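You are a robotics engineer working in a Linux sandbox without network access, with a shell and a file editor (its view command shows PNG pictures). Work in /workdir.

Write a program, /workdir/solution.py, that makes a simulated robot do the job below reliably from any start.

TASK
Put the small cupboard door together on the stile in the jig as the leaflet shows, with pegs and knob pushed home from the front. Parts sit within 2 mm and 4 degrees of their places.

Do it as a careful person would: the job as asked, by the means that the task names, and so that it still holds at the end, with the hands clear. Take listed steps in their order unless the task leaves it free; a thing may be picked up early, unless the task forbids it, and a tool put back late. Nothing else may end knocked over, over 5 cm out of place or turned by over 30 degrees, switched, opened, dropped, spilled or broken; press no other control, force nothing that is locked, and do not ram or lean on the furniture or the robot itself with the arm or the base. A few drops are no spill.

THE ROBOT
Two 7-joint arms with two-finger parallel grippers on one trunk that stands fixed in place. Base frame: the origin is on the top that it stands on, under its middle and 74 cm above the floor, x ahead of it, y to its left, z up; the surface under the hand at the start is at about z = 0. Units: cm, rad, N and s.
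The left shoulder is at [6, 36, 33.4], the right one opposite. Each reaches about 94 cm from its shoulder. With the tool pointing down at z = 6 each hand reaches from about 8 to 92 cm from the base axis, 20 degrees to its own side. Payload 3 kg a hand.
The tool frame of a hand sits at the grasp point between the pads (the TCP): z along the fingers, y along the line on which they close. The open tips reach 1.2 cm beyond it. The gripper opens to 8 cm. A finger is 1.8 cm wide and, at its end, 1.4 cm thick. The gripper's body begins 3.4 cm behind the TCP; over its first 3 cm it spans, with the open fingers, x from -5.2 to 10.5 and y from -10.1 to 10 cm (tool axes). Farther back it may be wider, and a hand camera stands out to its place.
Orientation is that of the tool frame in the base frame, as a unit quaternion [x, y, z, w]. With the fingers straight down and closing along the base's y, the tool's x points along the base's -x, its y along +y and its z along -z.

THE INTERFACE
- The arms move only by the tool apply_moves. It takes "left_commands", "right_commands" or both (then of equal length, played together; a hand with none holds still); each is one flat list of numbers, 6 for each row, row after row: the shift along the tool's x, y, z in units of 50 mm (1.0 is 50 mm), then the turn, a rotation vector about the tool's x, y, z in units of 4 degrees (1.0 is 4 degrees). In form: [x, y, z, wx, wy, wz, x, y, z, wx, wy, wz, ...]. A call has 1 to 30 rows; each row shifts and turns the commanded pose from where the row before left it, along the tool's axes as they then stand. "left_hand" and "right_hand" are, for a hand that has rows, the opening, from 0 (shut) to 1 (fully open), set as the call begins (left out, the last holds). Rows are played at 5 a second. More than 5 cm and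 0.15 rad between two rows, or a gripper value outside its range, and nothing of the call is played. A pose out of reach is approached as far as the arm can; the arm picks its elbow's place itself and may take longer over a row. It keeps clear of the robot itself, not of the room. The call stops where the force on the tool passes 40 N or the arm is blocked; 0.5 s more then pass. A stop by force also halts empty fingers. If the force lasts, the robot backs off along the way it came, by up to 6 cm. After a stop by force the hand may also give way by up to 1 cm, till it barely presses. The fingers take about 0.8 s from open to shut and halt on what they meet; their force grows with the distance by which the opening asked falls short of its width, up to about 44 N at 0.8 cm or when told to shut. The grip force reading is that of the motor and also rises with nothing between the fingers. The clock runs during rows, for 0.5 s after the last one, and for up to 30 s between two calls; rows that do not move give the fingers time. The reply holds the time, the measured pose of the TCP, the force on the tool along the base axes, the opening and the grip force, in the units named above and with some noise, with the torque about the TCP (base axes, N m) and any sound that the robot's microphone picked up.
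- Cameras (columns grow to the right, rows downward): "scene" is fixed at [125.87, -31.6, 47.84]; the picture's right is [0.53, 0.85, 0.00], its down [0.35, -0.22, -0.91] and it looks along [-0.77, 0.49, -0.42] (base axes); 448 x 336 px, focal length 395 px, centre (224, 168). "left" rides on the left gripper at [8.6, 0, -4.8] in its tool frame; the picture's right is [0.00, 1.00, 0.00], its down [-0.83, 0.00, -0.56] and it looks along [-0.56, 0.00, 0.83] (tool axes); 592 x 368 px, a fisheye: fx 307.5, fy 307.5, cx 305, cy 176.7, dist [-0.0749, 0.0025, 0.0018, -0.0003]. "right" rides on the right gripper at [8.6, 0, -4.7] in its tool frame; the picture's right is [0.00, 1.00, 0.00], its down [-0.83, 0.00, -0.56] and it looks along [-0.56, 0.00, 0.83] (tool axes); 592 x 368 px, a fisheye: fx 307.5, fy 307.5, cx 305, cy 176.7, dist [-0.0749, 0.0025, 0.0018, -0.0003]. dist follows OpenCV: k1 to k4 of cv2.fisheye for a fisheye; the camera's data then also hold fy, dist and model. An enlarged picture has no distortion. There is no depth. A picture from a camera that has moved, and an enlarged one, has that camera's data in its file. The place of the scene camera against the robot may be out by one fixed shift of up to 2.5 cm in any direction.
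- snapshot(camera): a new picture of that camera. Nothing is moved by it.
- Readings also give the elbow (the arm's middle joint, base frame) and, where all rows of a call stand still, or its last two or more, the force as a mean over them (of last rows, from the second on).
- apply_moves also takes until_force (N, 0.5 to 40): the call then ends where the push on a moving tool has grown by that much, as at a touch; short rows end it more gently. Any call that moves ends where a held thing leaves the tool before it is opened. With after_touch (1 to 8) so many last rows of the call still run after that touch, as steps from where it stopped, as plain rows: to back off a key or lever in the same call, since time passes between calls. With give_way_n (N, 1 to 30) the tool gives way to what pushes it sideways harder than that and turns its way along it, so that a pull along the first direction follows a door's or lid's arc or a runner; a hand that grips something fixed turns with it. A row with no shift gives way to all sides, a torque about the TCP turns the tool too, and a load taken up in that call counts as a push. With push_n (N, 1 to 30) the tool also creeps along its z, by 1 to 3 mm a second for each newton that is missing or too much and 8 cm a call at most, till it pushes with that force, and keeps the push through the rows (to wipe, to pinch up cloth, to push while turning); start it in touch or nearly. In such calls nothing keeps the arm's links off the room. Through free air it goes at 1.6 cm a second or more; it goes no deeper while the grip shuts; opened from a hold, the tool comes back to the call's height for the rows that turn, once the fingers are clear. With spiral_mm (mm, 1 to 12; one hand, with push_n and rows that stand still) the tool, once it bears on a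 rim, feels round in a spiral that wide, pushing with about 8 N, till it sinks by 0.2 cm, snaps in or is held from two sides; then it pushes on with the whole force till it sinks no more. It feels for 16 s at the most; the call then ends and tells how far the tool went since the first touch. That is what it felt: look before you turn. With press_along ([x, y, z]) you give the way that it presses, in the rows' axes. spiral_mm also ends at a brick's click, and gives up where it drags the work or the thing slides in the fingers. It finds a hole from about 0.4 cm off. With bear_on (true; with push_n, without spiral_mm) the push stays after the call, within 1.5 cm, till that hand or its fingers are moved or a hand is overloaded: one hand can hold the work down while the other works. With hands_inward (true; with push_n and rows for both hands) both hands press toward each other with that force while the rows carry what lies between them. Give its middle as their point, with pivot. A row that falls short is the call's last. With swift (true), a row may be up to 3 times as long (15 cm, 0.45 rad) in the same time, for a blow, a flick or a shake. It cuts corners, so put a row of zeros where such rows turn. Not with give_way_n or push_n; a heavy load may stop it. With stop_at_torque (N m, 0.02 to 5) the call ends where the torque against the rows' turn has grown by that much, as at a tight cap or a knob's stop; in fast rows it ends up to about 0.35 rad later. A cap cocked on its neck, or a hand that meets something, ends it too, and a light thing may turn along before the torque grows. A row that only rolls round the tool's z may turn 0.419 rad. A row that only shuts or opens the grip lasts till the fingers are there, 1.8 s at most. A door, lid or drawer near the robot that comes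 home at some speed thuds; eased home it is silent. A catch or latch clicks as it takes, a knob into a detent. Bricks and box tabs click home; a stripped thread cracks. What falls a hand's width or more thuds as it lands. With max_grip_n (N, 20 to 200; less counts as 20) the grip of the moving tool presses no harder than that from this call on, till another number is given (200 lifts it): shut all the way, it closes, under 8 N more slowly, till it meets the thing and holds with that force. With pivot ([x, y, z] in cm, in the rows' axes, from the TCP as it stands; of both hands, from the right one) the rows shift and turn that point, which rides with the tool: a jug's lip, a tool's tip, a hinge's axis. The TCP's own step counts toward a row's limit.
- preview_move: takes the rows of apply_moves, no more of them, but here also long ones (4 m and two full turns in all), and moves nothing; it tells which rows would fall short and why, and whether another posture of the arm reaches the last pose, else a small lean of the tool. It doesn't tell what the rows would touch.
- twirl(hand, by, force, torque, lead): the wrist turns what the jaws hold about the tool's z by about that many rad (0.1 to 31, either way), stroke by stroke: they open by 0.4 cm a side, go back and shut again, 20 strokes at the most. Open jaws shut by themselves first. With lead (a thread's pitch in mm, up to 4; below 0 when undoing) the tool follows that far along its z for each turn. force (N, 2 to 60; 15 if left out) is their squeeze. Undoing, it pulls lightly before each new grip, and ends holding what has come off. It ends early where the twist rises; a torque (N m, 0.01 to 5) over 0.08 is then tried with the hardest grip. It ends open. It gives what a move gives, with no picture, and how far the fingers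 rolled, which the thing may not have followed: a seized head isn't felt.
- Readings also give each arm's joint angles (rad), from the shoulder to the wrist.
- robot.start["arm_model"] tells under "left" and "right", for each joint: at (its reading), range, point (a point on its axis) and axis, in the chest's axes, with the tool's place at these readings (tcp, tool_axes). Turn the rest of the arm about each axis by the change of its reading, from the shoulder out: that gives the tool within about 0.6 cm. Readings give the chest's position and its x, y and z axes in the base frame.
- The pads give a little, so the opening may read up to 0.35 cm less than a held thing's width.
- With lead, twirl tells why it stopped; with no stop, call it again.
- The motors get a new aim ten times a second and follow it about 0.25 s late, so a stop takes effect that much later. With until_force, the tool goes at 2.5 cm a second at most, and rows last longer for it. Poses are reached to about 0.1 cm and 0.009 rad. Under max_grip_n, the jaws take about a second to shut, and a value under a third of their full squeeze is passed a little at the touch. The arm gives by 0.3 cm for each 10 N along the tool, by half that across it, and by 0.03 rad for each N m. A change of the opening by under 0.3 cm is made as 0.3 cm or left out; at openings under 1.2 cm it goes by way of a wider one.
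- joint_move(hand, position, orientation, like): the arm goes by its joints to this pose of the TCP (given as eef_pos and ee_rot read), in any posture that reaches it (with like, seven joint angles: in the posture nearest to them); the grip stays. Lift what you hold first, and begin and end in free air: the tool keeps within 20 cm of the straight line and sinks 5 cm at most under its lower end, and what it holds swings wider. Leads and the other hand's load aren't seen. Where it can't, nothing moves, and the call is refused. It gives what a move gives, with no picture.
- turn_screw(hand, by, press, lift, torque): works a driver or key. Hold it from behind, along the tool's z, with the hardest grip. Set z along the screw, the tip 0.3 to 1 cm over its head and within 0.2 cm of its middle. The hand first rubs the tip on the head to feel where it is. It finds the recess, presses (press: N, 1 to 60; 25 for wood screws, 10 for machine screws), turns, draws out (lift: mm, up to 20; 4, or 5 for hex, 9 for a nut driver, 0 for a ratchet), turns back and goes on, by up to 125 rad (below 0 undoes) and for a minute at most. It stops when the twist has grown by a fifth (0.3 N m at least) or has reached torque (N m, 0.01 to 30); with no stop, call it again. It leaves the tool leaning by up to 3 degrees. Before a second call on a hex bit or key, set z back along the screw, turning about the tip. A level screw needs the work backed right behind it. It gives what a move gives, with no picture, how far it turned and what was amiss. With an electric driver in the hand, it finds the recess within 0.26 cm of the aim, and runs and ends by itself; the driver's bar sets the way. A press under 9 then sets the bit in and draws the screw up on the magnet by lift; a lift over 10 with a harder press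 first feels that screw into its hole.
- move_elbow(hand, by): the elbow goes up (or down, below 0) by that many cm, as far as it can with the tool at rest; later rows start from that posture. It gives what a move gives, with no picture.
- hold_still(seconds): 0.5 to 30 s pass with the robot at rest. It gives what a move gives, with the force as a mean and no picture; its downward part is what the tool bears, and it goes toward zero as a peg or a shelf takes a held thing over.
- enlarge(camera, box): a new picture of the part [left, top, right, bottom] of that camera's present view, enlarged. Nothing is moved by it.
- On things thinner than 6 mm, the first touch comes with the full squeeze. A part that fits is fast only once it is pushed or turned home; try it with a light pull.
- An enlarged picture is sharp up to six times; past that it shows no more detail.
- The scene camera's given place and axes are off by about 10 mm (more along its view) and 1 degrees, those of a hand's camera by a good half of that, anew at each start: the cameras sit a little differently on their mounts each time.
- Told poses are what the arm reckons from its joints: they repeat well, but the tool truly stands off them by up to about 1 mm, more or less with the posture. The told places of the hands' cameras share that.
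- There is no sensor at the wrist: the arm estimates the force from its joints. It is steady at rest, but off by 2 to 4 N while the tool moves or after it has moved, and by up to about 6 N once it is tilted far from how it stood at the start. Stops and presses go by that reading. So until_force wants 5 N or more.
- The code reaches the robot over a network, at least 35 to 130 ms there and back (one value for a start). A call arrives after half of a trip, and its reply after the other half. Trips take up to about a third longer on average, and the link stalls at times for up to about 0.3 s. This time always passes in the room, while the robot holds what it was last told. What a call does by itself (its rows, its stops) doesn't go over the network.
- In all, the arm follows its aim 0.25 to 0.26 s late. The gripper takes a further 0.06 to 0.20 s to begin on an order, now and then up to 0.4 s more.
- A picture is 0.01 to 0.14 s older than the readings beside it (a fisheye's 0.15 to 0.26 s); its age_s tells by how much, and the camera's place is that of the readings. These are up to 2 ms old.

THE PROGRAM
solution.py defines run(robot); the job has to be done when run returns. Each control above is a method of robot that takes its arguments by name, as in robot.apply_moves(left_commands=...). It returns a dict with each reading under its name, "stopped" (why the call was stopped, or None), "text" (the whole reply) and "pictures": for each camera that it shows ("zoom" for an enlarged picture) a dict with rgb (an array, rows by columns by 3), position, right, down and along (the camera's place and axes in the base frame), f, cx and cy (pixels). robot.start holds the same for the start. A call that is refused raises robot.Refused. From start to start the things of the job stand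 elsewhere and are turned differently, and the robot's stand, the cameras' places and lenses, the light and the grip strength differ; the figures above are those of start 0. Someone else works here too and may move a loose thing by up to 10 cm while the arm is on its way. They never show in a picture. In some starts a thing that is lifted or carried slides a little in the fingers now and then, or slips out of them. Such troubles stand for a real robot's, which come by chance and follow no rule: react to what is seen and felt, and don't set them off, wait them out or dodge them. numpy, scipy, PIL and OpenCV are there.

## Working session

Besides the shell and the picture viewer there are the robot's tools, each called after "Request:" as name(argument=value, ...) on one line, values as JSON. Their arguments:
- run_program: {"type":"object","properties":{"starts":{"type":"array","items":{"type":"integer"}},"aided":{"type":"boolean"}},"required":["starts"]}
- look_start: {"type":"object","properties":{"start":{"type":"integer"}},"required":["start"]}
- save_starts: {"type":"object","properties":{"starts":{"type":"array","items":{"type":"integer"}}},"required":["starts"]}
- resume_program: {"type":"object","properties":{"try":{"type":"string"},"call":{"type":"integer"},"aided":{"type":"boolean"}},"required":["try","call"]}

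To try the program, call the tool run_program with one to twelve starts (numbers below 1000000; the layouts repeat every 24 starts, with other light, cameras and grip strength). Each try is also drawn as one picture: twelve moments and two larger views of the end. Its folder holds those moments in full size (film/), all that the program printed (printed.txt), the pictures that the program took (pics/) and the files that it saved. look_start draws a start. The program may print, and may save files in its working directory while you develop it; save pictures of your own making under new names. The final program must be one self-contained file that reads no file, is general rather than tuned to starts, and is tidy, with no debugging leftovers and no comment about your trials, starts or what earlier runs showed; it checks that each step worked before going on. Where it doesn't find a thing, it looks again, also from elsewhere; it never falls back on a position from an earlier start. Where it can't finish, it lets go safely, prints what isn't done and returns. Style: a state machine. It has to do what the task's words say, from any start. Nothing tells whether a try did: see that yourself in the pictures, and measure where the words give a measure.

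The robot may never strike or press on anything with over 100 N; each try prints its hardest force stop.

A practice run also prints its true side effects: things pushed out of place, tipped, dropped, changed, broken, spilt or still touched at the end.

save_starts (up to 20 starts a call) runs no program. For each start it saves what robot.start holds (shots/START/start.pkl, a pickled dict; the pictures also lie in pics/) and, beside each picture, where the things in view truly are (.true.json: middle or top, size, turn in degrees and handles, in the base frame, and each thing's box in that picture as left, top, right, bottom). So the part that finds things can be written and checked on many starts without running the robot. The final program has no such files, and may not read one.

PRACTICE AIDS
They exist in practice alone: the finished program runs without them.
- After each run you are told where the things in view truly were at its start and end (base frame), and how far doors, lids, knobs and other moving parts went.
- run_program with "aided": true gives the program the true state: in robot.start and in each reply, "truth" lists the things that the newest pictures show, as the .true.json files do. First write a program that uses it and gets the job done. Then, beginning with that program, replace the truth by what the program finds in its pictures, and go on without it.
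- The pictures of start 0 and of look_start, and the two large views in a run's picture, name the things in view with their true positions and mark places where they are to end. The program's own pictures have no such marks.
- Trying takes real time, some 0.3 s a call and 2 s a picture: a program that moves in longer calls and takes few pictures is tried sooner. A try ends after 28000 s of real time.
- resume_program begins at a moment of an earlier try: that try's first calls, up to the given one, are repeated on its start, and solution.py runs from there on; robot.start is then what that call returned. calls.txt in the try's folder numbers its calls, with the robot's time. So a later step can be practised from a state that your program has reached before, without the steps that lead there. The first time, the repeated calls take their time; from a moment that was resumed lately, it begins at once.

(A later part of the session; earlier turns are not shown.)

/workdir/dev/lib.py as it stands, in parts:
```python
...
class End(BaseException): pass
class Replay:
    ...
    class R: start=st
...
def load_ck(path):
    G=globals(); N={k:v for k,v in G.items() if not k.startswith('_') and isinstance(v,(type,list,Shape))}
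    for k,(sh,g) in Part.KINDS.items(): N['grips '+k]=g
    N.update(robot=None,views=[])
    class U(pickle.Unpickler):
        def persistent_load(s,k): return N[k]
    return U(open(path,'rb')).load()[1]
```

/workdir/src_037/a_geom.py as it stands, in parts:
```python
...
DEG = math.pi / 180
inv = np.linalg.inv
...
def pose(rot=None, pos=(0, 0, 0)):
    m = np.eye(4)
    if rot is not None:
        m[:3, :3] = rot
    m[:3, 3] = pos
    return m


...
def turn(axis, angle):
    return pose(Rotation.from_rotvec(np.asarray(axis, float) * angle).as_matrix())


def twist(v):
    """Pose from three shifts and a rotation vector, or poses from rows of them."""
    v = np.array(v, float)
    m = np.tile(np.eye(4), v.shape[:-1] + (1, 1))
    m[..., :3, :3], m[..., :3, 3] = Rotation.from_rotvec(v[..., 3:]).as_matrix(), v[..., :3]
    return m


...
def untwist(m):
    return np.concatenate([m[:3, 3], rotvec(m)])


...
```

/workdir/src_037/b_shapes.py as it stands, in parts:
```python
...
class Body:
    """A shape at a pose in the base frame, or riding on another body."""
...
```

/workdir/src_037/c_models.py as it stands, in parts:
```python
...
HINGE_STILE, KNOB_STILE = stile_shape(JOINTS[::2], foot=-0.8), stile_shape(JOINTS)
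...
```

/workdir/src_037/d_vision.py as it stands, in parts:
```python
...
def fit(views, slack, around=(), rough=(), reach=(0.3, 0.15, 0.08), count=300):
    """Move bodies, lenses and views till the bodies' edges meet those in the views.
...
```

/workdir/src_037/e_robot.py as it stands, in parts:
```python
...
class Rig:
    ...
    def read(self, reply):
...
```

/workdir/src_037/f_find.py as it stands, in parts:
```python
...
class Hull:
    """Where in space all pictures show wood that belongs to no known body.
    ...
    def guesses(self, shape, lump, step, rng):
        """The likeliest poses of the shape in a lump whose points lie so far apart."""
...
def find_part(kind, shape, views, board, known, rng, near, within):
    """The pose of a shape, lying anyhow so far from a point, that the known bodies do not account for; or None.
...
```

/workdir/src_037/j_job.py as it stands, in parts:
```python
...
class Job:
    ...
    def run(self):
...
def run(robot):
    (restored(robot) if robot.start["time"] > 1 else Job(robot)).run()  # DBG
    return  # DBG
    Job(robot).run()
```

```bash
cd /workdir; cat src/j_job.py
```

```text
# ----------------------------------------------------------------------------
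# The job
# ----------------------------------------------------------------------------
State = enum.Enum("State", "SURVEY SEARCH SORT CHOOSE SLIDE TAKE HAND_OVER LAY_DOWN INSERT VERIFY PRESS "
                           "CHECK RECOVER GIVE_UP FINISH END")
HOME = 0.12          # a part that stands out by less than this is home
TOLERANCE = 0.19     # and by less than this, once more pushing brings nothing
HOLDING = 8          # the least squeeze (N) of fingers that hold something
RELAYED = ("stile", "panel")     # the kinds that are large enough to go from hand to hand
PATIENCE = 45        # the effort that one part may take: 1 for each fresh choice, 2 for each setback


class Job:
    """The state machine. Each state is the method of its name, which returns the next state."""

    def __init__(self, robot):
        self.rig = Rig(robot)
        self.bench = Bench(self.rig)
        self.slot = self.part = self.plan = self.helper = None
        self.state, self.trouble = State.SURVEY, Trouble("no way was found")
        self.efforts, self.tries, self.checks = collections.Counter(), 0, 0

    def run(self):
        while self.state is not State.END:
            log("---", self.state.name) if self.state.name not in "CHOOSE TAKE INSERT VERIFY" else None  # DBG
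            checkpoint(self) if self.state.name in "CHOOSE CHECK" else None  # DBG
            try:
                self.state = getattr(self, self.state.name.lower())()
            except Exception as trouble:
                log(__import__('traceback').format_exc()) if not isinstance(trouble, Trouble) else None  # DBG
                log("!!! trouble in", self.state.name, trouble)  # DBG
                self.trouble, self.rig.unseen = trouble, Boxes()
                self.state = (State.FINISH if self.state is State.GIVE_UP
                              else State.RECOVER if self.may_spend(2) else State.GIVE_UP)

    def may_spend(self, effort):
        """Count the effort against the present stage of the work. Tells whether there is patience left."""
        stage = sum(slot.done for slot in self.bench.slots)
        self.efforts[stage] += effort
        return self.efforts[stage] <= PATIENCE

    # -- finding -------------------------------------------------------------
    def survey(self):
        if not self.bench.survey():
            raise Trouble("the board does not show clearly")
        return State.CHOOSE

    def search(self):
        """Look for what is lost. A rail that lies on something unknown is first taken off it."""
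        bench = self.bench
        near = bench.lost[0].near
        cover = next((rail for rail in bench.loose("rail") if rail.bottom > DECK + 1), None)
        if cover and near is None:
            bench.lost[0].near = cover.middle
            self.rig.unseen = Boxes.span(both(10, cover.middle[0]), both(10, cover.middle[1]), (0, cover.bottom))
            return self.make_room([cover])
        bench.reset()
        bench.search(carry(bench.home, self.rig.rng.uniform((-35, -15, 0), (25, 20, 0))) if near is None else near)
        if bench.lost:
            bench.lost[0].near = None
            bench.survey()
        if bench.lost:
            raise Trouble(f"a {bench.lost[0].kind} is not to be found")
        return State.CHOOSE

    def sort(self):
        """Tell the middle rail from the end rails, and their grooved sides, by looking at the sides."""
        bench = self.bench
        rails = [b for b in bench.bodies if b.kind == "rail"]
        for rail, side in itertools.product(bench.loose("rail"), (-1, 1)):
            if sort_rails(rails)[2] < 1.9 and abs(rail.grooves[int(side > 0)]) < 0.7 and not bench.read_side(rail, side):
                bench.lose(rail, rail.middle)
                bench.views = []
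                return State.SEARCH
        if bench.views:
            bench.calibrate()
        middle, ends, lead = sort_rails(rails)
        log("lead", lead)  # DBG
        if lead < 0.7:
            doubtful = min(bench.loose("rail"), key=lambda rail: np.abs(rail.grooves).sum() + rail.moves / 2)
            doubtful.grooves /= 2
            return self.make_room([doubtful])
        middle.shape = MIDDLE_RAIL
        for rail, side in ends.items():
            rail.shape = END_RAIL
            if side == 0:
                rail.place, rail.grooves = rail.place @ turn(Z, math.pi), rail.grooves[::-1]
        return State.CHOOSE

    # -- planning ------------------------------------------------------------
    def plan_for(self, part, slot):
        def liking(tools, targets):
            """A hand is better whose camera looks down, at the leading end, and into the place."""
            tips = np.einsum("nba,nb->na", tools[:, :3, :3], targets[:, :3, 3] + slot.lead * slot.way - tools[:, :3, 3])
            sight = unit(carry(inv(CAMERA_MOUNT), tips))
            into = np.einsum("nab,nb->na", (tools @ CAMERA_MOUNT)[:, :3, :3], sight) @ slot.way
            return (3 * np.maximum(np.arccos(sight[:, 2]) - 0.4, 0) + 5 * np.maximum(0.5 - into, 0)
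                    + 10 * np.maximum(into - 0.9, 0) * slot.is_pin + 2 * (tools[:, 2, 0] > 0.5))

        place = moved(slot.pose, -slot.is_pin * (0.9 if part.base in self.rig.arms else 0.3) * slot.way)
        return choose(self.rig, part, [place @ t for t in slot.turns], (slot.depth + 3.5) * slot.way, liking)

    def errands(self):
        """The best order for what comes next, as slot, part and plan; all rails are thought through together."""
        bench = self.bench
        step = next(step for step in bench.steps if not all(slot.part for slot in step))
        slots = [slot for slot in step if not slot.part]
        parts = [p for p in bench.loose(step[0].kind) if (p.shape is MIDDLE_RAIL) == (step[0].name == "middle rail")]
        orders = []
        for slot, part in itertools.product(slots if step[0].kind == "rail" else slots[:1], parts):
            orders.append([(slot, part, self.plan_for(part, slot))])
            if part.kind == "rail" and len(bench.loose("rail")) > 1:
                before = part.place
                slot.part, part.base, part.place = part, bench.hinge, slot.place
                orders[-1] += self.errands()
                slot.part, part.base, part.place = None, bench.board, before
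        return min(orders, key=lambda order: sum(plan.cost if plan else 100 - k for k, (_, _, plan) in enumerate(order)))

    def choose(self):
        bench = self.bench
        if not self.may_spend(1):
            return State.GIVE_UP
        if not (bench.found and bench.track()):
            return State.SURVEY
        if any(arm.load for arm in self.rig.arms):
            return self.carry_on()
        self.tries = 0
        if bench.lost:
            return State.SEARCH
        if any(rail.shape is RAIL for rail in bench.loose("rail")):
            return State.SORT
        self.slot = next((slot for slot in bench.slots if slot.part and not slot.done), None)
        if self.slot:
            return State.VERIFY
        if all(slot.done for slot in bench.slots):
            return State.CHECK
        errands = self.errands()
        awkward = [part for _, part, plan in errands if plan is None]
        if awkward and awkward[0].kind in RELAYED:
            self.slot, self.part, _ = errands[0]
            self.plan = choose_lift(self.rig, self.part)
            if self.plan:
                return State.TAKE
        if awkward:
            try:
                return self.make_room(awkward if awkward[0].kind == "rail" else bench.loose(awkward[0].kind))
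            except Trouble:
                if errands[0][2] is None:
                    raise
        self.slot, self.part, self.plan = errands[0]
        return State.TAKE

    def carry_on(self):
        """With a part in the hand: try its place again, or get a fresh grip by the other hand or by laying it down."""
        again, lay = self.slot and self.plan_for(self.part, self.slot), None
        if self.part.kind in RELAYED and (not (again and self.part.base.hold.sure) or self.tries >= 4):
            self.plan = choose_relay(self.rig, self.part.base)
            if self.plan:
                return State.HAND_OVER
        if not again or self.tries >= 4:
            lay = self.plan_to_lay(self.part)
        if not (again or lay):
            raise Trouble(f"no place to lay the {self.part.kind} down")
        self.slot, self.plan = (None, lay) if lay else (self.slot, again)
        return State.LAY_DOWN if lay else State.INSERT

    def resting_places(self, part):
        bench = self.bench
        if part.kind == "rail":
            return [spot @ t for spot in free_spots(self.rig, bench.board, part) for t in HALF_TURNS]
        taken = [b.middle for b in bench.loose() if b is not part or part.kind != "stile"]
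        racks = [bench.board.pose @ place for place in RACKS[part.kind]]
        turns = next(slot.turns for slot in bench.slots if slot.kind == part.kind)
        return [rack @ t for rack in racks if all(norm(rack[:3, 3] - m) > 2.5 for m in taken) for t in turns]

    def plan_to_lay(self, part):
        """A plan to lay the part where it is easy to take, or None.

        Failing that, a pin is laid on the open board, and a part in the hand is put back as it was taken.
        """
        rig, board = self.rig, self.bench.board
        plan = choose(rig, part, self.resting_places(part), -LIFT * Z, worst=FAIR)
        if not plan and part.is_pin:
            plan = choose(rig, part, open_spots(board, part), -LIFT * Z, worst=ROUGH)
        if not plan and part.base in rig.arms:
            plan = choose(rig, part, [board.pose @ part.rest @ part.base.hold.tool @ part.place], -LIFT * Z)
        return plan

    def make_room(self, parts):
        """Plan to lay or slide one of the parts, or else a rail next to one, to where it is easy to take."""
        bench = self.bench
        neighbours = [rail for rail in bench.loose("rail") if rail not in parts
                      and any(rail.boxes.gaps(np.eye(4)[None], part.boxes)[0] < 3 for part in parts)]
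        self.slot = None
        for self.part in sorted(parts + neighbours, key=lambda part: part.moves // 2):
            if self.part.moves >= 6:
                continue
            lay, slide = self.plan_to_lay(self.part), None
            if self.part.kind in RELAYED + ("rail",) and not (lay and (lay.hold.sure or self.part.moves % 2)):
                slide = choose_slide(self.rig, bench.board, self.part)
            if lay or slide:
                self.plan = slide or lay
                self.part.moves += 1
                return State.SLIDE if slide else State.TAKE
        raise Trouble(f"no hand can get at the {parts[0].kind}")

    # -- handling ------------------------------------------------------------
    def approach(self, arm, part, q, gap):
        """Bring the hand before the part and look at it once more. Tells whether it is there."""
        rig = self.rig
        rig.jaws(arm, gap)
        rig.bring(arm, q)
        before = part.pose
        if not self.bench.refit(part, arm):
            self.bench.lose(part, part.middle)
            return False
        far, angle = apart(before, part.pose)
        return far < 0.8 and (angle < 0.12 or part.is_pin)

    def slide(self):
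        """Come down behind a lying part with the shut fingers and push it along."""
        rig, part, plan, arm = self.rig, self.part, self.plan, self.plan.arm
        log("=====", "slide", arm.name, untwist(part.place), untwist(part.place @ plan.path[-1]), (part.pose @ plan.tool)[2, :3])  # DBG
        if not self.approach(arm, part, plan.q, 0):
            return State.CHOOSE
        start, behind = levelled(part.pose), moved(plan.tool, -STAND_OFF * plan.way)
        rig.settle(arm, start @ behind @ shift(z=-1.2))
        rig.glide(arm, start @ behind, 0.3, until_force=5)
        if apart(arm.pose, start @ behind)[0] > 0.35:
            raise Trouble(f"the fingers did not get down behind the {part.kind}")
        marks = [arm.aim, start @ plan.tool, *start @ plan.path @ plan.tool]
        rig.play(arm, np.vstack([rig.rows(a, b, 0.6) for a, b in zip(marks, marks[1:])]), until_force=8)
        log("slid", arm.force, apart(arm.pose, marks[-1]))  # DBG
        reached = levelled(arm.pose @ inv(plan.tool))
        part.pose = moved(reached, (part.middle[2] - reached[2, 3]) * Z)
        rig.glide(arm, moved(reached @ behind, 0.2 * Z), 0.6)
        rig.glide(arm, arm.aim @ shift(z=-BACK))
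        if not self.bench.refit(part, arm, 3.0, 0.5):
            self.bench.lose(part, part.middle)
        return State.CHOOSE

    def grasp(self, arm, part, hold, before):
        """Go from so far before the grip to it, and shut the fingers on the part."""
        rig, way_in = self.rig, part.pose @ hold.tool @ straddling(hold.width)
        rig.settle(arm, moved(way_in[0], before))
        if not all(rig.glide(arm, goal, 0.5, until_force=9) for goal in way_in):
            raise Trouble(f"the hand met something on its way to the {part.kind}")
        rig.jaws(arm, 0)
        log("shut", arm.gap, hold.width, arm.force, arm.squeeze)  # DBG
        if abs(arm.gap + 0.08 - hold.width) > (0.25 if hold.sure else 0.45) or arm.squeeze < HOLDING:
            raise Trouble(f"the fingers missed the {part.kind}")
        part.base, part.place = arm, inv(hold.tool)
        arm.load, arm.hold = part, hold

    def take(self):
        rig, part, arm, hold = self.rig, self.part, self.plan.arm, self.plan.hold
        F = inv(self.bench.board.pose) @ (part.pose if self.plan.target is None else self.plan.target) @ hold.tool  # DBG
        log("=====", self.slot.name if self.slot else "lay " + part.kind, arm.name, round(self.plan.cost, 1), hold.sure, "x", F[:3, 0], "z", F[:3, 2], "at", F[:3, 3])  # DBG
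        try:
            if not self.approach(arm, part, self.plan.q_pick, hold.gap):
                return State.CHOOSE
            part.rest = part.place
            self.grasp(arm, part, hold, -3.5 * (part.pose @ hold.tool)[:3, 2])
        except Trouble:
            part.failures.append((arm, hold.tool))
            raise
        if not rig.glide(arm, moved(arm.pose, LIFT * Z), 1.0):
            raise Trouble(f"the {part.kind} did not come up")
        return State.CHOOSE if self.plan.target is None else State.INSERT if self.slot else State.LAY_DOWN

    def hand_over(self):
        """Hold the part out in the air, and take it over with the other hand."""
        rig, part, plan, taker, giver = self.rig, self.part, self.plan, self.plan.arm, self.part.base
        rig.jaws(taker, plan.hold.gap)
        rig.bring(giver, plan.q_place)
        self.feel_load(giver)
        if not self.bench.see_held(giver, [giver, None]):
            raise Trouble(f"the {part.kind} does not show in the hand")
        grip = part.pose @ plan.hold.tool
        rig.travel(taker, taker.chain.solve(grip @ shift(z=-BACK), plan.q_pick)[0][0])
        if not self.bench.see_held(giver, [taker, giver]):
            raise Trouble(f"the {part.kind} does not show between the hands")
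        self.grasp(taker, part, plan.hold, -3.5 * (part.pose @ plan.hold.tool)[:3, 2])
        self.let_go(giver, taker)
        rig.park(giver)
        self.tries = 0
        return State.CHOOSE

    def let_go(self, arm, base):
        """Ease off any push, open the fingers and draw the hand back."""
        if apart(arm.aim, arm.pose)[0] > 0.15:
            self.rig.glide(arm, arm.pose, 0.3)
        self.rig.jaws(arm, arm.gap + 0.9)
        arm.load.ride(base)
        arm.load = None
        self.rig.glide(arm, arm.aim @ shift(z=-BACK))

    def lay_down(self):
        rig, bench, part, arm, target = self.rig, self.bench, self.part, self.plan.arm, self.plan.target
        rig.bring(arm, self.plan.q_place)
        self.feel_load(arm)
        target = inv(bench.board.pose) @ target
        bench.measure(arm, bench.look(arm, around(part)), bench.board.pose @ target)
        goal = bench.board.pose @ target @ inv(part.place)
        rig.settle(arm, moved(goal, (3.2 if part.kind == "panel" else 1.2) * Z))
        rig.glide(arm, moved(goal, -0.4 * Z), 0.3, until_force=6)
        if abs(arm.middle[2] - goal[2, 3]) > 0.6 and self.tries < 6:
            raise Trouble(f"the {part.kind} did not come to rest")
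        self.let_go(arm, bench.board)
        part.place = target
        if not bench.refit(part, arm, 1.5, 0.3):
            bench.lose(part, part.middle)
        return State.CHOOSE

    def feel_load(self, arm):
        if arm.gap < 0.3 or arm.squeeze < HOLDING:
            raise Trouble(f"the {self.part.kind} left the fingers")
        if abs(arm.gap - arm.hold.width) > 0.5:
            arm.hold = arm.hold._replace(width=arm.gap, sure=False)

    def tool_for(self, ahead):
        """The tool's pose with the held part so far before its place."""
        slot, part = self.slot, self.part
        return moved(slot.nearest(part.pose, slot.pose), -ahead * slot.way) @ inv(part.place)

    def gauge(self, arm, earlier=()):
        """Measure the held part against its place. Gives the new views."""
        slot, part, bench = self.slot, self.part, self.bench
        self.feel_load(arm)
        window = CORNERS * slot.window @ bench.hinge.pose[:3, :3].T
        tip = part.middle + min(slot.lead, (slot.mouth - part.middle) @ slot.way) * slot.way
        views = bench.look(arm, np.vstack([tip + window, slot.mouth + window]), self.helper)
        held, door = bench.measure(arm, views, shift(*slot.mouth), earlier)
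        if door < 0.6:
            bench.found = self.tries < 1
            raise Trouble("the door is not where it was")
        if held < 0.45:
            raise Trouble(f"the {part.kind} does not show in the hand")
        return views

    def left_to_go(self, arm):
        return (self.tool_for(0)[:3, 3] - arm.middle) @ self.slot.way

    def push(self, arm, aim, force, step=0.3):
        """Push the held part on till so much is left or the force is reached. Gives what is left."""
        way = self.slot.way
        self.rig.glide(arm, moved(arm.aim, (self.tool_for(aim) - arm.aim)[:3, 3] @ way * way), step, until_force=force)
        self.feel_load(arm)
        left = self.left_to_go(arm)
        log("pushed", force, "left", round(left, 3), arm.force @ self.bench.hinge.pose[:3, :3], (arm.middle - self.tool_for(left)[:3, 3]) @ self.bench.hinge.pose[:3, :3])  # DBG
        return left

    def feel_in(self, arm):
        """Let the held part, which bears on a rim, feel round for its way in."""
        reply = self.rig.play(arm, np.zeros((3, 6)), push_n=10, spiral_mm=3.5,
                              press_along=(self.slot.way @ arm.pose[:3, :3]).tolist())
        log("spiral", reply["text"].split("\n")[-1][:200])  # DBG

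    def enter(self, arm):
        """Push the held part in gently, and see that it has truly entered. Gives what is left."""
        slot, part = self.slot, self.part
        enough = 0.3 if part.kind == "panel" else 1.26 if slot.is_pin else slot.depth - 0.45
        aim, force = 0.8 if slot.is_pin else -0.4, 7 if slot.pinched else 10
        left = self.push(arm, aim, force)
        if left > enough and self.tries and not slot.pinched:
            self.feel_in(arm)
            left = self.push(arm, aim, force)
        if left < enough:
            held = part.place
            self.gauge(arm)
            left = self.left_to_go(arm)
            off, angle = apart(self.tool_for(left) @ part.place, part.pose)
            log("entered", round(left, 2), round(off, 2), round(angle, 3))  # DBG
            part.place = held if slot.is_pin else part.place
            if left < enough + 0.15 and off < 1.0 and angle < 0.4:
                return left
        raise Trouble(f"the {part.kind} does not go in")

    def drive_home(self, arm, left):
        """Push harder on the held part, which has entered, and let go of it."""
        slot, part = self.slot, self.part
        for force, aim in slot.pushes:
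            if left > max(1.5 * aim, 0.08):
                left = self.push(arm, aim, force, 0.15)
        if left > (1.4 if slot.is_pin else 0.4):
            raise Trouble(f"the {part.kind} does not go home")
        slot.part, part.slot = part, slot
        slot.plan = self.plan._replace(hold=arm.hold) if arm.hold.sure else self.plan
        self.let_go(arm, self.bench.hinge)
        return State.PRESS if slot.is_pin else State.VERIFY

    def insert(self):
        rig, bench, slot, arm = self.rig, self.bench, self.slot, self.plan.arm
        self.feel_load(arm)
        if apart(arm.pose, self.tool_for(slot.depth + 2))[0] > 1:
            rig.bring(arm, self.plan.q_place)
        bench.reset()
        rig.settle(arm, moved(self.tool_for(slot.depth + 2), bench.hinge.pose[:3, :3] @ slot.aside))
        self.feel_load(arm)
        way_in = [self.tool_for(ahead) for ahead in np.linspace(slot.depth + 0.6, 0, 4)]
        self.helper = bench.post_helper(arm, slot, way_in + [way_in[-1] @ shift(z=-BACK)])
        views = self.gauge(arm)
        if room_along(HAND + fingers(arm.gap), self.tool_for(0.9 * slot.is_pin)[None], rig.all_but(self.part),
                      -slot.depth * slot.way)[0] < -0.1:
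            raise Trouble(f"the {self.part.kind} has slid too far in the fingers")
        rig.settle(arm, self.tool_for(slot.depth + 0.7))
        self.gauge(arm, views)
        rig.settle(arm, self.tool_for(slot.depth + 0.4))
        if slot.kind == "panel" and self.push(arm, slot.depth - 2.0, 10) > slot.depth - 1.7:
            raise Trouble("the panel does not pass between the tenons")
        return self.drive_home(arm, self.enter(arm))

    def verify(self):
        slot, bench = self.slot, self.bench
        if not bench.track():
            return State.SURVEY
        out = bench.inspect(slot)
        if out is None and slot.is_pin and slot.presses < 2:
            return State.PRESS
        if out is None:
            bench.lose(slot.part, slot.part.middle)
            raise Trouble(f"the {slot.name} is not in its place")
        if out > (HOME if slot.presses < 2 else TOLERANCE):
            return State.PRESS
        slot.done = True
        return State.CHOOSE

    def press(self):
        """Bring home a part that stands out: pinch or poke a pin, take hold of any other and push again."""
        rig, slot, part = self.rig, self.slot, self.slot.part
        slot.presses += 1
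        if slot.presses > 5:
            self.trouble = Trouble(f"the {slot.name} does not go home")
            return State.GIVE_UP
        if slot.is_pin:
            if not self.bench.track():
                return State.SURVEY
            (self.pinch_home if slot.pinched else self.poke_home)(-part.shape.edges[:, 0, 1].min())
            part.pose = slot.nearest(part.pose, slot.pose)
            return State.VERIFY
        self.part, self.plan = part, slot.plan
        arm, hold = self.plan.arm, self.plan.hold
        rig.jaws(arm, hold.width + 0.9)
        rig.bring(arm, self.plan.q_place)
        if self.bench.standing_out(slot, self.bench.look(arm, around(part, 2.0))) is None:
            return State.VERIFY
        target = inv(self.bench.home) @ self.plan.target
        part.pose = moved(self.bench.board.pose @ target, part.middle - (self.bench.board.pose @ target)[:3, 3])
        self.grasp(arm, part, hold, -3 * slot.way)
        slot.part = part.slot = None
        return self.drive_home(arm, slot.depth)

    def reach_pin(self, tools, costs, gap):
        """Bring a hand to the best of the tool poses, which are given against the slot's place. Gives the arm."""
        rig, slot, tools = self.rig, self.slot, np.array(tools)
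        poses, plans = slot.pose @ tools, []
        backs = -BACK * poses[:, :3, 2]
        free = room_along(HAND.grown(0.25) + fingers(gap), poses, rig.all_but(slot.part), backs) > 0.05
        for arm in rig.arms:
            q, awkward = postures_along(rig, arm, poses, [backs], rig.all_but(arm))
            plans += zip(np.where(free, costs + awkward, np.inf), itertools.repeat(arm), q, tools)
        cost, arm, q, tool = min(plans, key=lambda plan: plan[0])
        if not np.isfinite(cost):
            raise Trouble(f"no hand reaches the {slot.name}")
        rig.jaws(arm, gap)
        rig.bring(arm, q)
        if self.bench.align(self.bench.look(arm, carry(slot.pose, CORNERS * [5, 4, 3])), slot.pose) < 0.45:
            raise Trouble("the door does not show clearly")
        rig.settle(arm, slot.pose @ tool @ shift(z=-4))
        if not rig.glide(arm, slot.pose @ tool, 0.5, until_force=9):
            raise Trouble(f"the hand met something at the {slot.name}")
        return arm

    def pinch_home(self, head):
        """Squeeze a pin, whose head is so long, and its stile together."""
        rig, slot, width = self.rig, self.slot, head + 2.0
        over = shift(0, 2 - width / 2, 0) @ turn(X, math.pi * (slot.place[2, 2] < 0))
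        ways = grid((0, -0.3, 0.3), (-1, 1))
        arm = self.reach_pin([over @ pinch(side * Y, lean, (0, 0, 0)) for lean, side in ways], abs(ways[:, 0]), width + 3.4)
        rig.jaws(arm, 0)
        rig.read(rig.robot.hold_still(seconds=0.7))
        log("pinched", arm.name, arm.gap, width, arm.force @ self.bench.hinge.pose[:3, :3])  # DBG
        there = arm.gap > width - 0.5
        rig.jaws(arm, width + 2.0)
        rig.glide(arm, arm.aim @ shift(z=-BACK))
        if not there:
            self.bench.lose(slot.part, slot.part.middle)
            raise Trouble(f"the {slot.name} is not in its hole")

    def poke_home(self, head):
        """Push on the end of a pin, whose head is so long, with the edge of the shut fingers."""
        rig, slot = self.rig, self.slot
        ways = grid(np.array([35, 40, 45, 50, 60]) * DEG, (0, math.pi))
        tools = [shift(y=-head - 2) @ edgewise(tilt) @ turn(Z, flip) for tilt, flip in ways]
        arm = self.reach_pin(tools, abs(ways[:, 0] - 45 * DEG), 0)
        start, force = arm.aim, 1 + 7 * slot.presses
        rig.glide(arm, moved(start, (2.1 + 0.04 * force) * slot.way), 0.15, until_force=force)
        log("poked", arm.name, (arm.middle - start[:3, 3]) @ self.bench.hinge.pose[:3, :3], arm.force @ self.bench.hinge.pose[:3, :3])  # DBG
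        rig.glide(arm, start, 0.7)
        rig.glide(arm, start @ shift(z=-BACK))

    def check(self):
        """Look over the whole door once more; a part that does not show in its place is looked at closely."""
        self.checks += 1
        doubtful = self.bench.review() if self.checks < 3 else []
        for slot in doubtful:
            slot.done = False
        return State.CHOOSE if doubtful else State.FINISH

    # -- when something went wrong ---------------------------------------------
    def over_rest(self, part):
        return norm((part.middle - carry(self.bench.board.pose, part.rest[:3, 3]))[:2]) < 3

    def recover(self):
        """Find out what the hands hold, and draw them back. A part that slips as it is lifted is set down again."""
        rig, bench, slot = self.rig, self.bench, self.slot
        rig.read(rig.robot.hold_still(seconds=1.0))
        if isinstance(self.trouble, Knock):
            bench.found = False
        for arm in sorted(rig.arms, key=lambda arm: bool(arm.load)):
            part = arm.load
            if part and arm.squeeze < HOLDING:
                rig.jaws(arm, 0)
            if part and arm.gap < 0.3:
                if not self.over_rest(part):
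                    bench.lose(part, part.middle)
                part.base, part.place, arm.load = bench.board, part.rest, None
            elif part and abs(arm.gap - arm.hold.width) > 0.5 and self.over_rest(part):
                rig.glide(arm, moved(arm.pose, -LIFT * Z), 0.4, until_force=5)
                self.let_go(arm, bench.board)
                part.place = part.rest
            if arm.load:
                self.tries += 1
                if slot and apart(arm.pose, self.tool_for(slot.depth / 2))[0] < slot.depth / 2 + 1.5:
                    rig.glide(arm, moved(arm.aim, (self.left_to_go(arm) - slot.depth - 2) * slot.way), 0.6)
                elif rig.clearance(arm, arm.q, rig.shell(arm), rig.obstacles(arm))[0] < 1.5:
                    rig.glide(arm, moved(arm.pose, LIFT * Z), until_force=15)
            elif rig.clearance(arm, arm.q, rig.shell(arm), rig.obstacles(arm))[0] < 1.5:
                rig.jaws(arm, max(arm.gap + 0.9, arm.hold.width + 0.9 if part else 0))
                rig.glide(arm, arm.pose @ shift(z=-BACK), until_force=15)
        for arm in rig.arms:
            if not arm.load:
                with contextlib.suppress(Trouble):
                    rig.park(arm)
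        return State.CHOOSE

    def give_up(self):
        """Put down what a hand still holds."""
        rig, part, self.slot = self.rig, self.part, None
        for arm in rig.arms:
            if arm.load:
                with contextlib.suppress(Trouble, rig.robot.Refused):
                    self.plan = self.plan_to_lay(part)
                    if self.plan:
                        self.lay_down()
            if arm.load:
                rig.glide(arm, moved(arm.pose, -arm.middle[2] * Z), 0.5, until_force=6)
                self.let_go(arm, self.bench.board)
        return State.FINISH

    def finish(self):
        for arm in self.rig.arms:
                self.rig.park(arm)
        undone = [slot.name for slot in self.bench.slots if not slot.done]
        print(f"Not done: {', '.join(undone)} ({self.trouble})" if undone else "The door is together.")
        return State.END


def run(robot):
    (restored(robot) if robot.start["time"] > 1 else Job(robot)).run()  # DBG
    return  # DBG
    Job(robot).run()
```

```bash
cd /workdir; ls runs/038_start87/ck; sed -n 130,195p runs/038_start87/log.txt | cut -c1-200; cat dev/rec.py
```

```text
0031.pkl
0057.pkl
0072.pkl
0112.pkl
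0150.pkl
0191.pkl
0234.pkl
0276.pkl
0282.pkl
0339.pkl
0394.pkl
0449.pkl
0463.pkl
0472.pkl
0499.pkl
0539.pkl
0591.pkl
0642.pkl
0694.pkl
0746.pkl
0800.pkl
0801.pkl
[282 t455] seek stile 0.06 0.07 0.07 0.06 [-1.675 -1.247  0.061  0.002 -0.037 -0.134]
[283 t455] track 0.86 0.91 [-0.017  0.007  0.001]
[283 t455] --- SEARCH
[308 t500] seek stile 0.62 0.62 0.62 0.62 [-0.015  0.007 -0.112  0.007 -0.004  0.006]
[308 t500] seek stile 0.41 0.47 0.48 0.48 [ 0.406  0.413  0.579  0.029 -0.025  0.006]
[308 t500] seek stile 0.47 0.5 0.54 0.53 [-2.247  2.098 -0.18   0.007 -0.004 -0.01 ]
[308 t500] seek stile 0.32 0.43 0.44 0.32 [-0.919  1.429  0.334 -0.067  0.065 -0.009]
[308 t500] seek stile 0.48 0.52 0.52 0.52 [ 1.325 -1.267 -0.243  0.007 -0.004  0.004]
[308 t500] seek stile 0.32 0.42 0.42 0.43 [ 2.177 -1.494  0.244 -0.074  0.074  0.003]
[308 t500] seek stile 0.41 0.43 0.45 0.46 [-1.94   1.831 -0.075  0.006 -0.006 -0.007]
[308 t500] seek stile 0.29 0.32 0.36 0.38 [-1.512  2.218  0.61   0.022 -0.02  -0.007]
[308 t500] find weak stile 0.62
[338 t568] scene 0.76 0.76 0.37 0.76 0.26 0.76 0.38 0.4 0.76 0.29 0.49 0.38 0.33 0.4 0.33 0.42 0.34 0.34 0.33 0.33 0.41 0.26 0.49 0.38 0.31 0.35 0.34 0.27 0.37 0.27 0.3 0.28 0.33 0.36 0.32 0.38 0.35 0
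[338 t568] [ 0.066 -0.079 -0.47   0.001 -0.009 -0.005] [ 0.008  0.24   0.103 -0.008  0.002 -0.008] [ 0.501  1.85  -0.668  0.014  0.011 -0.001] 0.02 0.02 0.03 0.02 0.03 0.02 0.03 0.02 0.0 0.0
[338 t568] board board:0.90/2000 hinge:0.83/1268 rail:0.74/1113 rail:0.75/1172 rail:0.78/676 panel:0.87/519 panel:0.91/399
[338 t568] seek stile 0.59 0.59 0.6 0.59 [ 0.063 -0.208  0.096  0.007 -0.004 -0.007]
[338 t568] seek stile 0.45 0.46 0.56 0.54 [ 0.357  0.24  -1.53   0.08  -0.077 -0.006]
[338 t568] seek stile 0.46 0.51 0.59 0.59 [-2.479  2.349 -0.084  0.007 -0.005  0.002]
[338 t568] seek stile 0.42 0.42 0.58 0.56 [-1.548  2.171 -1.712  0.079 -0.075  0.003]
[338 t568] seek stile 0.5 0.52 0.42 0.39 [ 0.7   -0.694  0.19   0.007 -0.005 -0.014]
[338 t568] seek stile 0.43 0.48 0.55 0.5 [ 1.795 -1.053 -1.451  0.072 -0.069 -0.013]
[338 t568] seek stile 0.38 0.39 0.26 0.28 [-0.642  0.75   0.077  0.007 -0.005 -0.   ]
[338 t568] seek stile 0.32 0.36 0.34 0.43 [-1.269  2.105 -1.541  0.078 -0.075 -0.   ]
[338 t568] seek stile 0.22 0.31 0.28 0.3 [-0.545  0.697 -0.746  0.007  0.037 -0.068]
[338 t568] seek stile 0.21 0.5 0.62 0.61 [-1.433  1.318 -2.337 -0.185  0.115 -0.047]
[338 t568] seek stile 0.22 0.38 0.65 0.65 [-1.176  1.336 -2.431  0.032 -0.007 -0.144]
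[338 t568] seek stile 0.2 0.25 0.31 0.32 [-0.073  2.144 -0.002  0.009 -0.015 -0.137]
[338 t568] seek stile 0.17 0.28 0.32 0.28 [-2.348  2.668 -1.023 -0.101  0.06  -0.072]
[338 t568] seek stile 0.13 0.43 0.54 0.58 [-2.017  0.96  -2.715  0.011 -0.005 -0.078]
[338 t568] find weak stile 0.62
[338 t568] !!! trouble in SEARCH a stile is not to be found
[338 t568] --- RECOVER
[340 t600] track 0.83 0.83 [ 0.  0. -0.]
[340 t600] --- SEARCH
[363 t638] find weak stile 0.62
[393 t685] scene 0.75 0.75 0.39 0.75 0.27 0.75 0.4 0.4 0.75 0.29 0.48 0.37 0.35 0.41 0.34 0.41 0.36 0.33 0.33 0.35 0.41 0.25 0.49 0.4 0.31 0.36 0.35 0.27 0.36 0.24 0.28 0.28 0.32 0.36 0.31 0.38 0.3 0.
[393 t685] [ 0.051 -0.064 -0.469  0.001 -0.009 -0.004] [ 0.023  0.267  0.114 -0.007  0.002 -0.008] [ 0.463  1.821 -0.658  0.013  0.012 -0.001] 0.02 0.03 0.03 0.02 0.03 0.02 0.03 0.02 0.0 0.0
[393 t685] board board:0.90/2000 hinge:0.81/1181 rail:0.76/959 rail:0.74/1152 rail:0.77/774 panel:0.88/480 panel:0.89/397
[393 t685] seek stile 0.6 0.6 0.6 0.6 [ 0.029 -0.027  0.013  0.005 -0.003  0.007]
[393 t685] seek stile 0.44 0.48 0.51 0.49 [-0.076  0.742 -1.596  0.055 -0.065  0.003]
[393 t685] seek stile 0.5 0.51 0.6 0.59 [ 2.5   -2.458 -0.056  0.005 -0.003  0.004]
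[393 t685] seek stile 0.38 0.46 0.51 0.46 [ 2.297 -1.538 -1.707  0.082 -0.079  0.003]
[393 t685] seek stile 0.46 0.5 0.6 0.6 [-2.227  2.163 -0.144  0.005 -0.003  0.013]
[393 t685] seek stile 0.44 0.35 0.42 0.53 [-2.599  1.784  0.392  0.029 -0.028  0.014]
[393 t685] seek stile 0.45 0.26 0.32 0.32 [ 0.167 -0.103  0.205  0.007 -0.005 -0.025]
[393 t685] seek stile 0.31 0.45 0.47 0.29 [ 1.195 -0.398 -1.454  0.08  -0.074 -0.025]
[393 t685] seek stile 0.22 0.28 0.32 0.35 [-1.452  2.275 -0.696 -0.093  0.045 -0.066]
[393 t685] seek stile 0.22 0.5 0.58 0.6 [-1.368  0.581 -2.76  -0.182  0.135 -0.067]
[393 t685] find weak stile 0.62
[393 t685] !!! trouble in SEARCH a stile is not to be found
[393 t685] --- RECOVER
[395 t717] track 0.82 0.82 [-0. -0. -0.]
[395 t717] --- SEARCH
[419 t754] seek stile 0.25 0.25 0.14 0.29 [ 1.808 -1.865 -0.14  -0.     0.001 -0.009]
[419 t754] seek stile 0.16 0.17 0.16 0.15 [-0.099  0.571 -1.149  0.052 -0.053 -0.013]
[419 t754] seek stile 0.4 0.42 0.57 0.57 [ 1.83  -1.981  0.015 -0.001 -0.001 -0.01 ]
[419 t754] seek stile 0.23 0.29 0.39 0.42 [ 2.029 -1.549 -1.013  0.12  -0.122 -0.012]
[419 t754] find weak stile 0.62
[449 t815] scene 0.76 0.75 0.37 0.75 0.28 0.75 0.38 0.41 0.75 0.27 0.49 0.34 0.32 0.4 0.34 0.42 0.36 0.32 0.33 0.34 0.42 0.24 0.48 0.36 0.31 0.34 0.35 0.29 0.36 0.26 0.29 0.26 0.31 0.34 0.31 0.38 0.33
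[449 t815] [ 0.004 -0.068 -0.464  0.001 -0.009 -0.005] [ 0.021  0.244  0.109 -0.008  0.002 -0.009] [ 0.545  1.864 -0.641  0.014  0.011 -0.001] 0.03 0.03 0.03 0.02 0.04 0.03 0.03 0.0 0.0 0.0
[449 t815] board board:0.90/1990 hinge:0.82/1267 rail:0.73/1115 rail:0.74/1137 rail:0.79/727 panel:0.85/512 panel:0.90/385
[449 t815] find stile 0.95
[449 t815] found stile [ 1.903 -2.021  3.052 -0.014  3.141 -0.015]
[450 t815] track 0.82 0.82 [ 0.  0. -0.]
[450 t815] --- SLIDE
[450 t815] ===== slide left [ 1.903 -2.021  3.052 -0.014  3.141 -0.015] [27.289 -0.125  3.042  0.424 -3.112  0.015] [-0.199 -0.001 -0.98 ]


import pickle, time as _time, os
np.set_printoptions(precision=3, suppress=True, linewidth=200)
_R=[None]; _LOG=open('log.txt','w'); _K=[0]
def log(*a):
    a=[' '.join(f'{getattr(k,"kind",k)[:5]}:{v[0]:.2f}/{v[1]}' for k,v in x.items()) if isinstance(x,dict) else ' '.join(map(str,x)) if isinstance(x,list) else x for x in a]
    print(f'[{_R[0].n} t{_R[0].time:.0f}]' if _R[0] else '',*a,file=_LOG,flush=True)
def _draw(v,bodies):
    im=v.rgb[...,::-1].copy(); scr=boxes_of(bodies)
    for k,b in enumerate(bodies):
        pts,n=v.outline(b,scr,500)
        if len(pts):
            for p in v.project(carry(b.pose,pts))[0]: im[int(p[1]+.5),int(p[0]+.5)]=[(0,255,0),(0,0,255),(255,0,255),(0,255,255)][k%4]
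    return im
def keep(views,bodies,tag):
    os.makedirs('k',exist_ok=True); _K[0]+=1; n=_R[0].n if _R[0] else _K[0]
    ims=[_draw(v,bodies) for v in views]; h=max(i.shape[0] for i in ims)
    cv2.imwrite(f'k/{n:04d}_{tag}.jpg',np.hstack([np.pad(i,((0,h-i.shape[0]),(0,0),(0,0))) for i in ims]),[1,92])
    pickle.dump(([(v.rgb,v.pose,v.f,v.centre) for v in views],[(b.kind,b.pose) for b in bodies]),open(f'k/{n:04d}_{tag}.pkl','wb'))
def _pack(r):
    r=dict(r); r['pictures']={c:{**p,'rgb':cv2.imencode('.png',p['rgb'])[1].tobytes()} for c,p in r.get('pictures',{}).items()}
    return r
class Rec:
    def __init__(s,robot):
        s.r=robot; s.start=robot.start; s.Refused=robot.Refused; s.f=open('rec.pkl','wb'); pickle.dump(('start',{},_pack(robot.start)),s.f); s.n=0; s.truth=robot.start.get('truth'); s.time=0; _R[0]=s
    def __getattr__(s,name):
        def call(**kw):
            s.n+=1
            try: r=getattr(s.r,name)(**kw)
            except s.Refused as e:
                log('   [refused]',name,e); pickle.dump((name,kw,str(e)),s.f); s.f.flush(); raise
            pickle.dump((name,kw,_pack(r)),s.f); s.f.flush()
            s.time=r.get('time',s.time)
            if r.get('truth'): s.truth=r['truth']
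            if r['stopped'] and 'as was asked' not in r['stopped']: log(f'   [{name} stopped]',r['stopped'][:85])
            if 'heard:' in r.get('text',''): log('   [sound]',r['text'].split('heard:')[1].split('\n')[0])
            return r
        return call
def _named():
    G=globals(); N={k:v for k,v in G.items() if not k.startswith('_') and isinstance(v,(type,list,Shape))}
    for k,(sh,g) in Part.KINDS.items(): N['grips '+k]=g
    return N
def checkpoint(job):
    ids={id(v):k for k,v in _named().items()}; ids[id(job.rig.robot)]='robot'; ids[id(job.bench.views)]='views'
    class P(pickle.Pickler):
        def persistent_id(s,o): return ids.get(id(o))
    os.makedirs('ck',exist_ok=True); P(open(f'ck/{_R[0].n:04d}.pkl','wb')).dump((_R[0].n,job))
def restored(robot,path='/workdir/dev/resume.pkl'):
    N={**_named(),'robot':robot,'views':[]}
    class U(pickle.Unpickler):
        def persistent_load(s,k): return N[k]
    n,job=U(open(path,'rb')).load()
    if _R[0]: _R[0].n=n
    job.rig.read(robot.start); return job
_run=run
def run(robot):
    t=_time.time()
    try: _run(Rec(robot))
    except Trouble as e: log('TROUBLE',e); print('TROUBLE',e)
    finally: print('real',round(_time.time()-t),'cpu',round(_time.process_time()))
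```

```bash
cd /workdir; export OMP_NUM_THREADS=1; cat > dev/t69.py <<'EOF'
exec(open('/workdir/dev/lib.py').read())
def checkpoint(j): pass
def log(*a): print(*a) if isinstance(a[0],str) and ('find' in a[0] or 'found' in a[0]) else None
d,n=sys.argv[1],int(sys.argv[2])
job=load_ck(f'{d}/ck/{n:04d}.pkl'); R=Replay(d)
for k in range(n): next(R.it); R.n+=1
job.rig.robot=R
b=job.bench
got=[]
orig=b.identify
def ident(views):
    got.append(views); raise End('got')
b.identify=ident
try: job.run()
except End as e: print(e,R.n)
views=got[0]
lost=b.lost[0]
for k in range(3):
    t=time.time(); m=find_part('stile',KNOB_STILE,views,b.board,b.bodies,b.rng,lost.near if lost.near is not None else b.board.middle,20 if lost.near is not None else 60)
    print('->',None if m is None else untwist(inv(b.board.pose)@m),round(time.time()-t,1))
true=b.board.pose@twist([1.903,-2.021,3.052,-0.014,3.141,-0.015])
for q in range(4):
    body=Body('stile',KNOB_STILE,true@turn(X,q*90*DEG))
    print(q,fit(views,{body:[0.6,0.6,0.6,.15,.15,.15]},b.bodies,reach=(0.7,0.35,0.15),count=60)[body],untwist(inv(b.board.pose)@body.pose))
hull=Hull(views,b.board,b.bodies)
lumps=hull.lumps(true[:3,3],20,1.0)
for m in hull.guesses(KNOB_STILE,lumps[0],1.0,b.rng): print(np.round(inv(b.board.pose)@m,2)[:3])
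EOF
python3 dev/t69.py runs/038_start87 282
```

```text
got 308
find weak stile 0.62
-> None 19.7
find weak stile 0.63
-> [ 1.915 -2.033  3.047 -0.008 -0.002  0.008] 20.1
find weak stile 0.63
-> [ 1.915 -2.033  3.047 -0.008 -0.002  0.008] 20.1
0 (0.9714285714285714, 420) [ 1.913 -2.034  3.05  -0.013  3.14  -0.014]
1 (0.3619047619047619, 420) [ 1.883 -1.694  2.715 -0.01   2.518 -1.867]
2 (0.6142857142857143, 420) [ 1.924 -2.031  3.044  0.002 -0.014 -3.133]
3 (0.38333333333333336, 420) [ 1.804 -2.236  3.337 -0.01   2.259  2.176]
[[-1.    0.01  0.01  1.74]
 [-0.01 -1.   -0.03 -2.07]
 [ 0.01 -0.03  1.    2.99]]
[[-1.    0.02  0.   -2.54]
 [-0.02 -1.    0.06 -2.16]
 [ 0.    0.06  1.    2.93]]
[[ 1.   -0.    0.02  6.31]
 [ 0.    1.   -0.03 -1.96]
 [-0.02  0.03  1.    3.33]]
[[-1.    0.02  0.03 -6.64]
 [-0.02 -1.   -0.03 -2.2 ]
 [ 0.03 -0.03  1.    3.19]]
```

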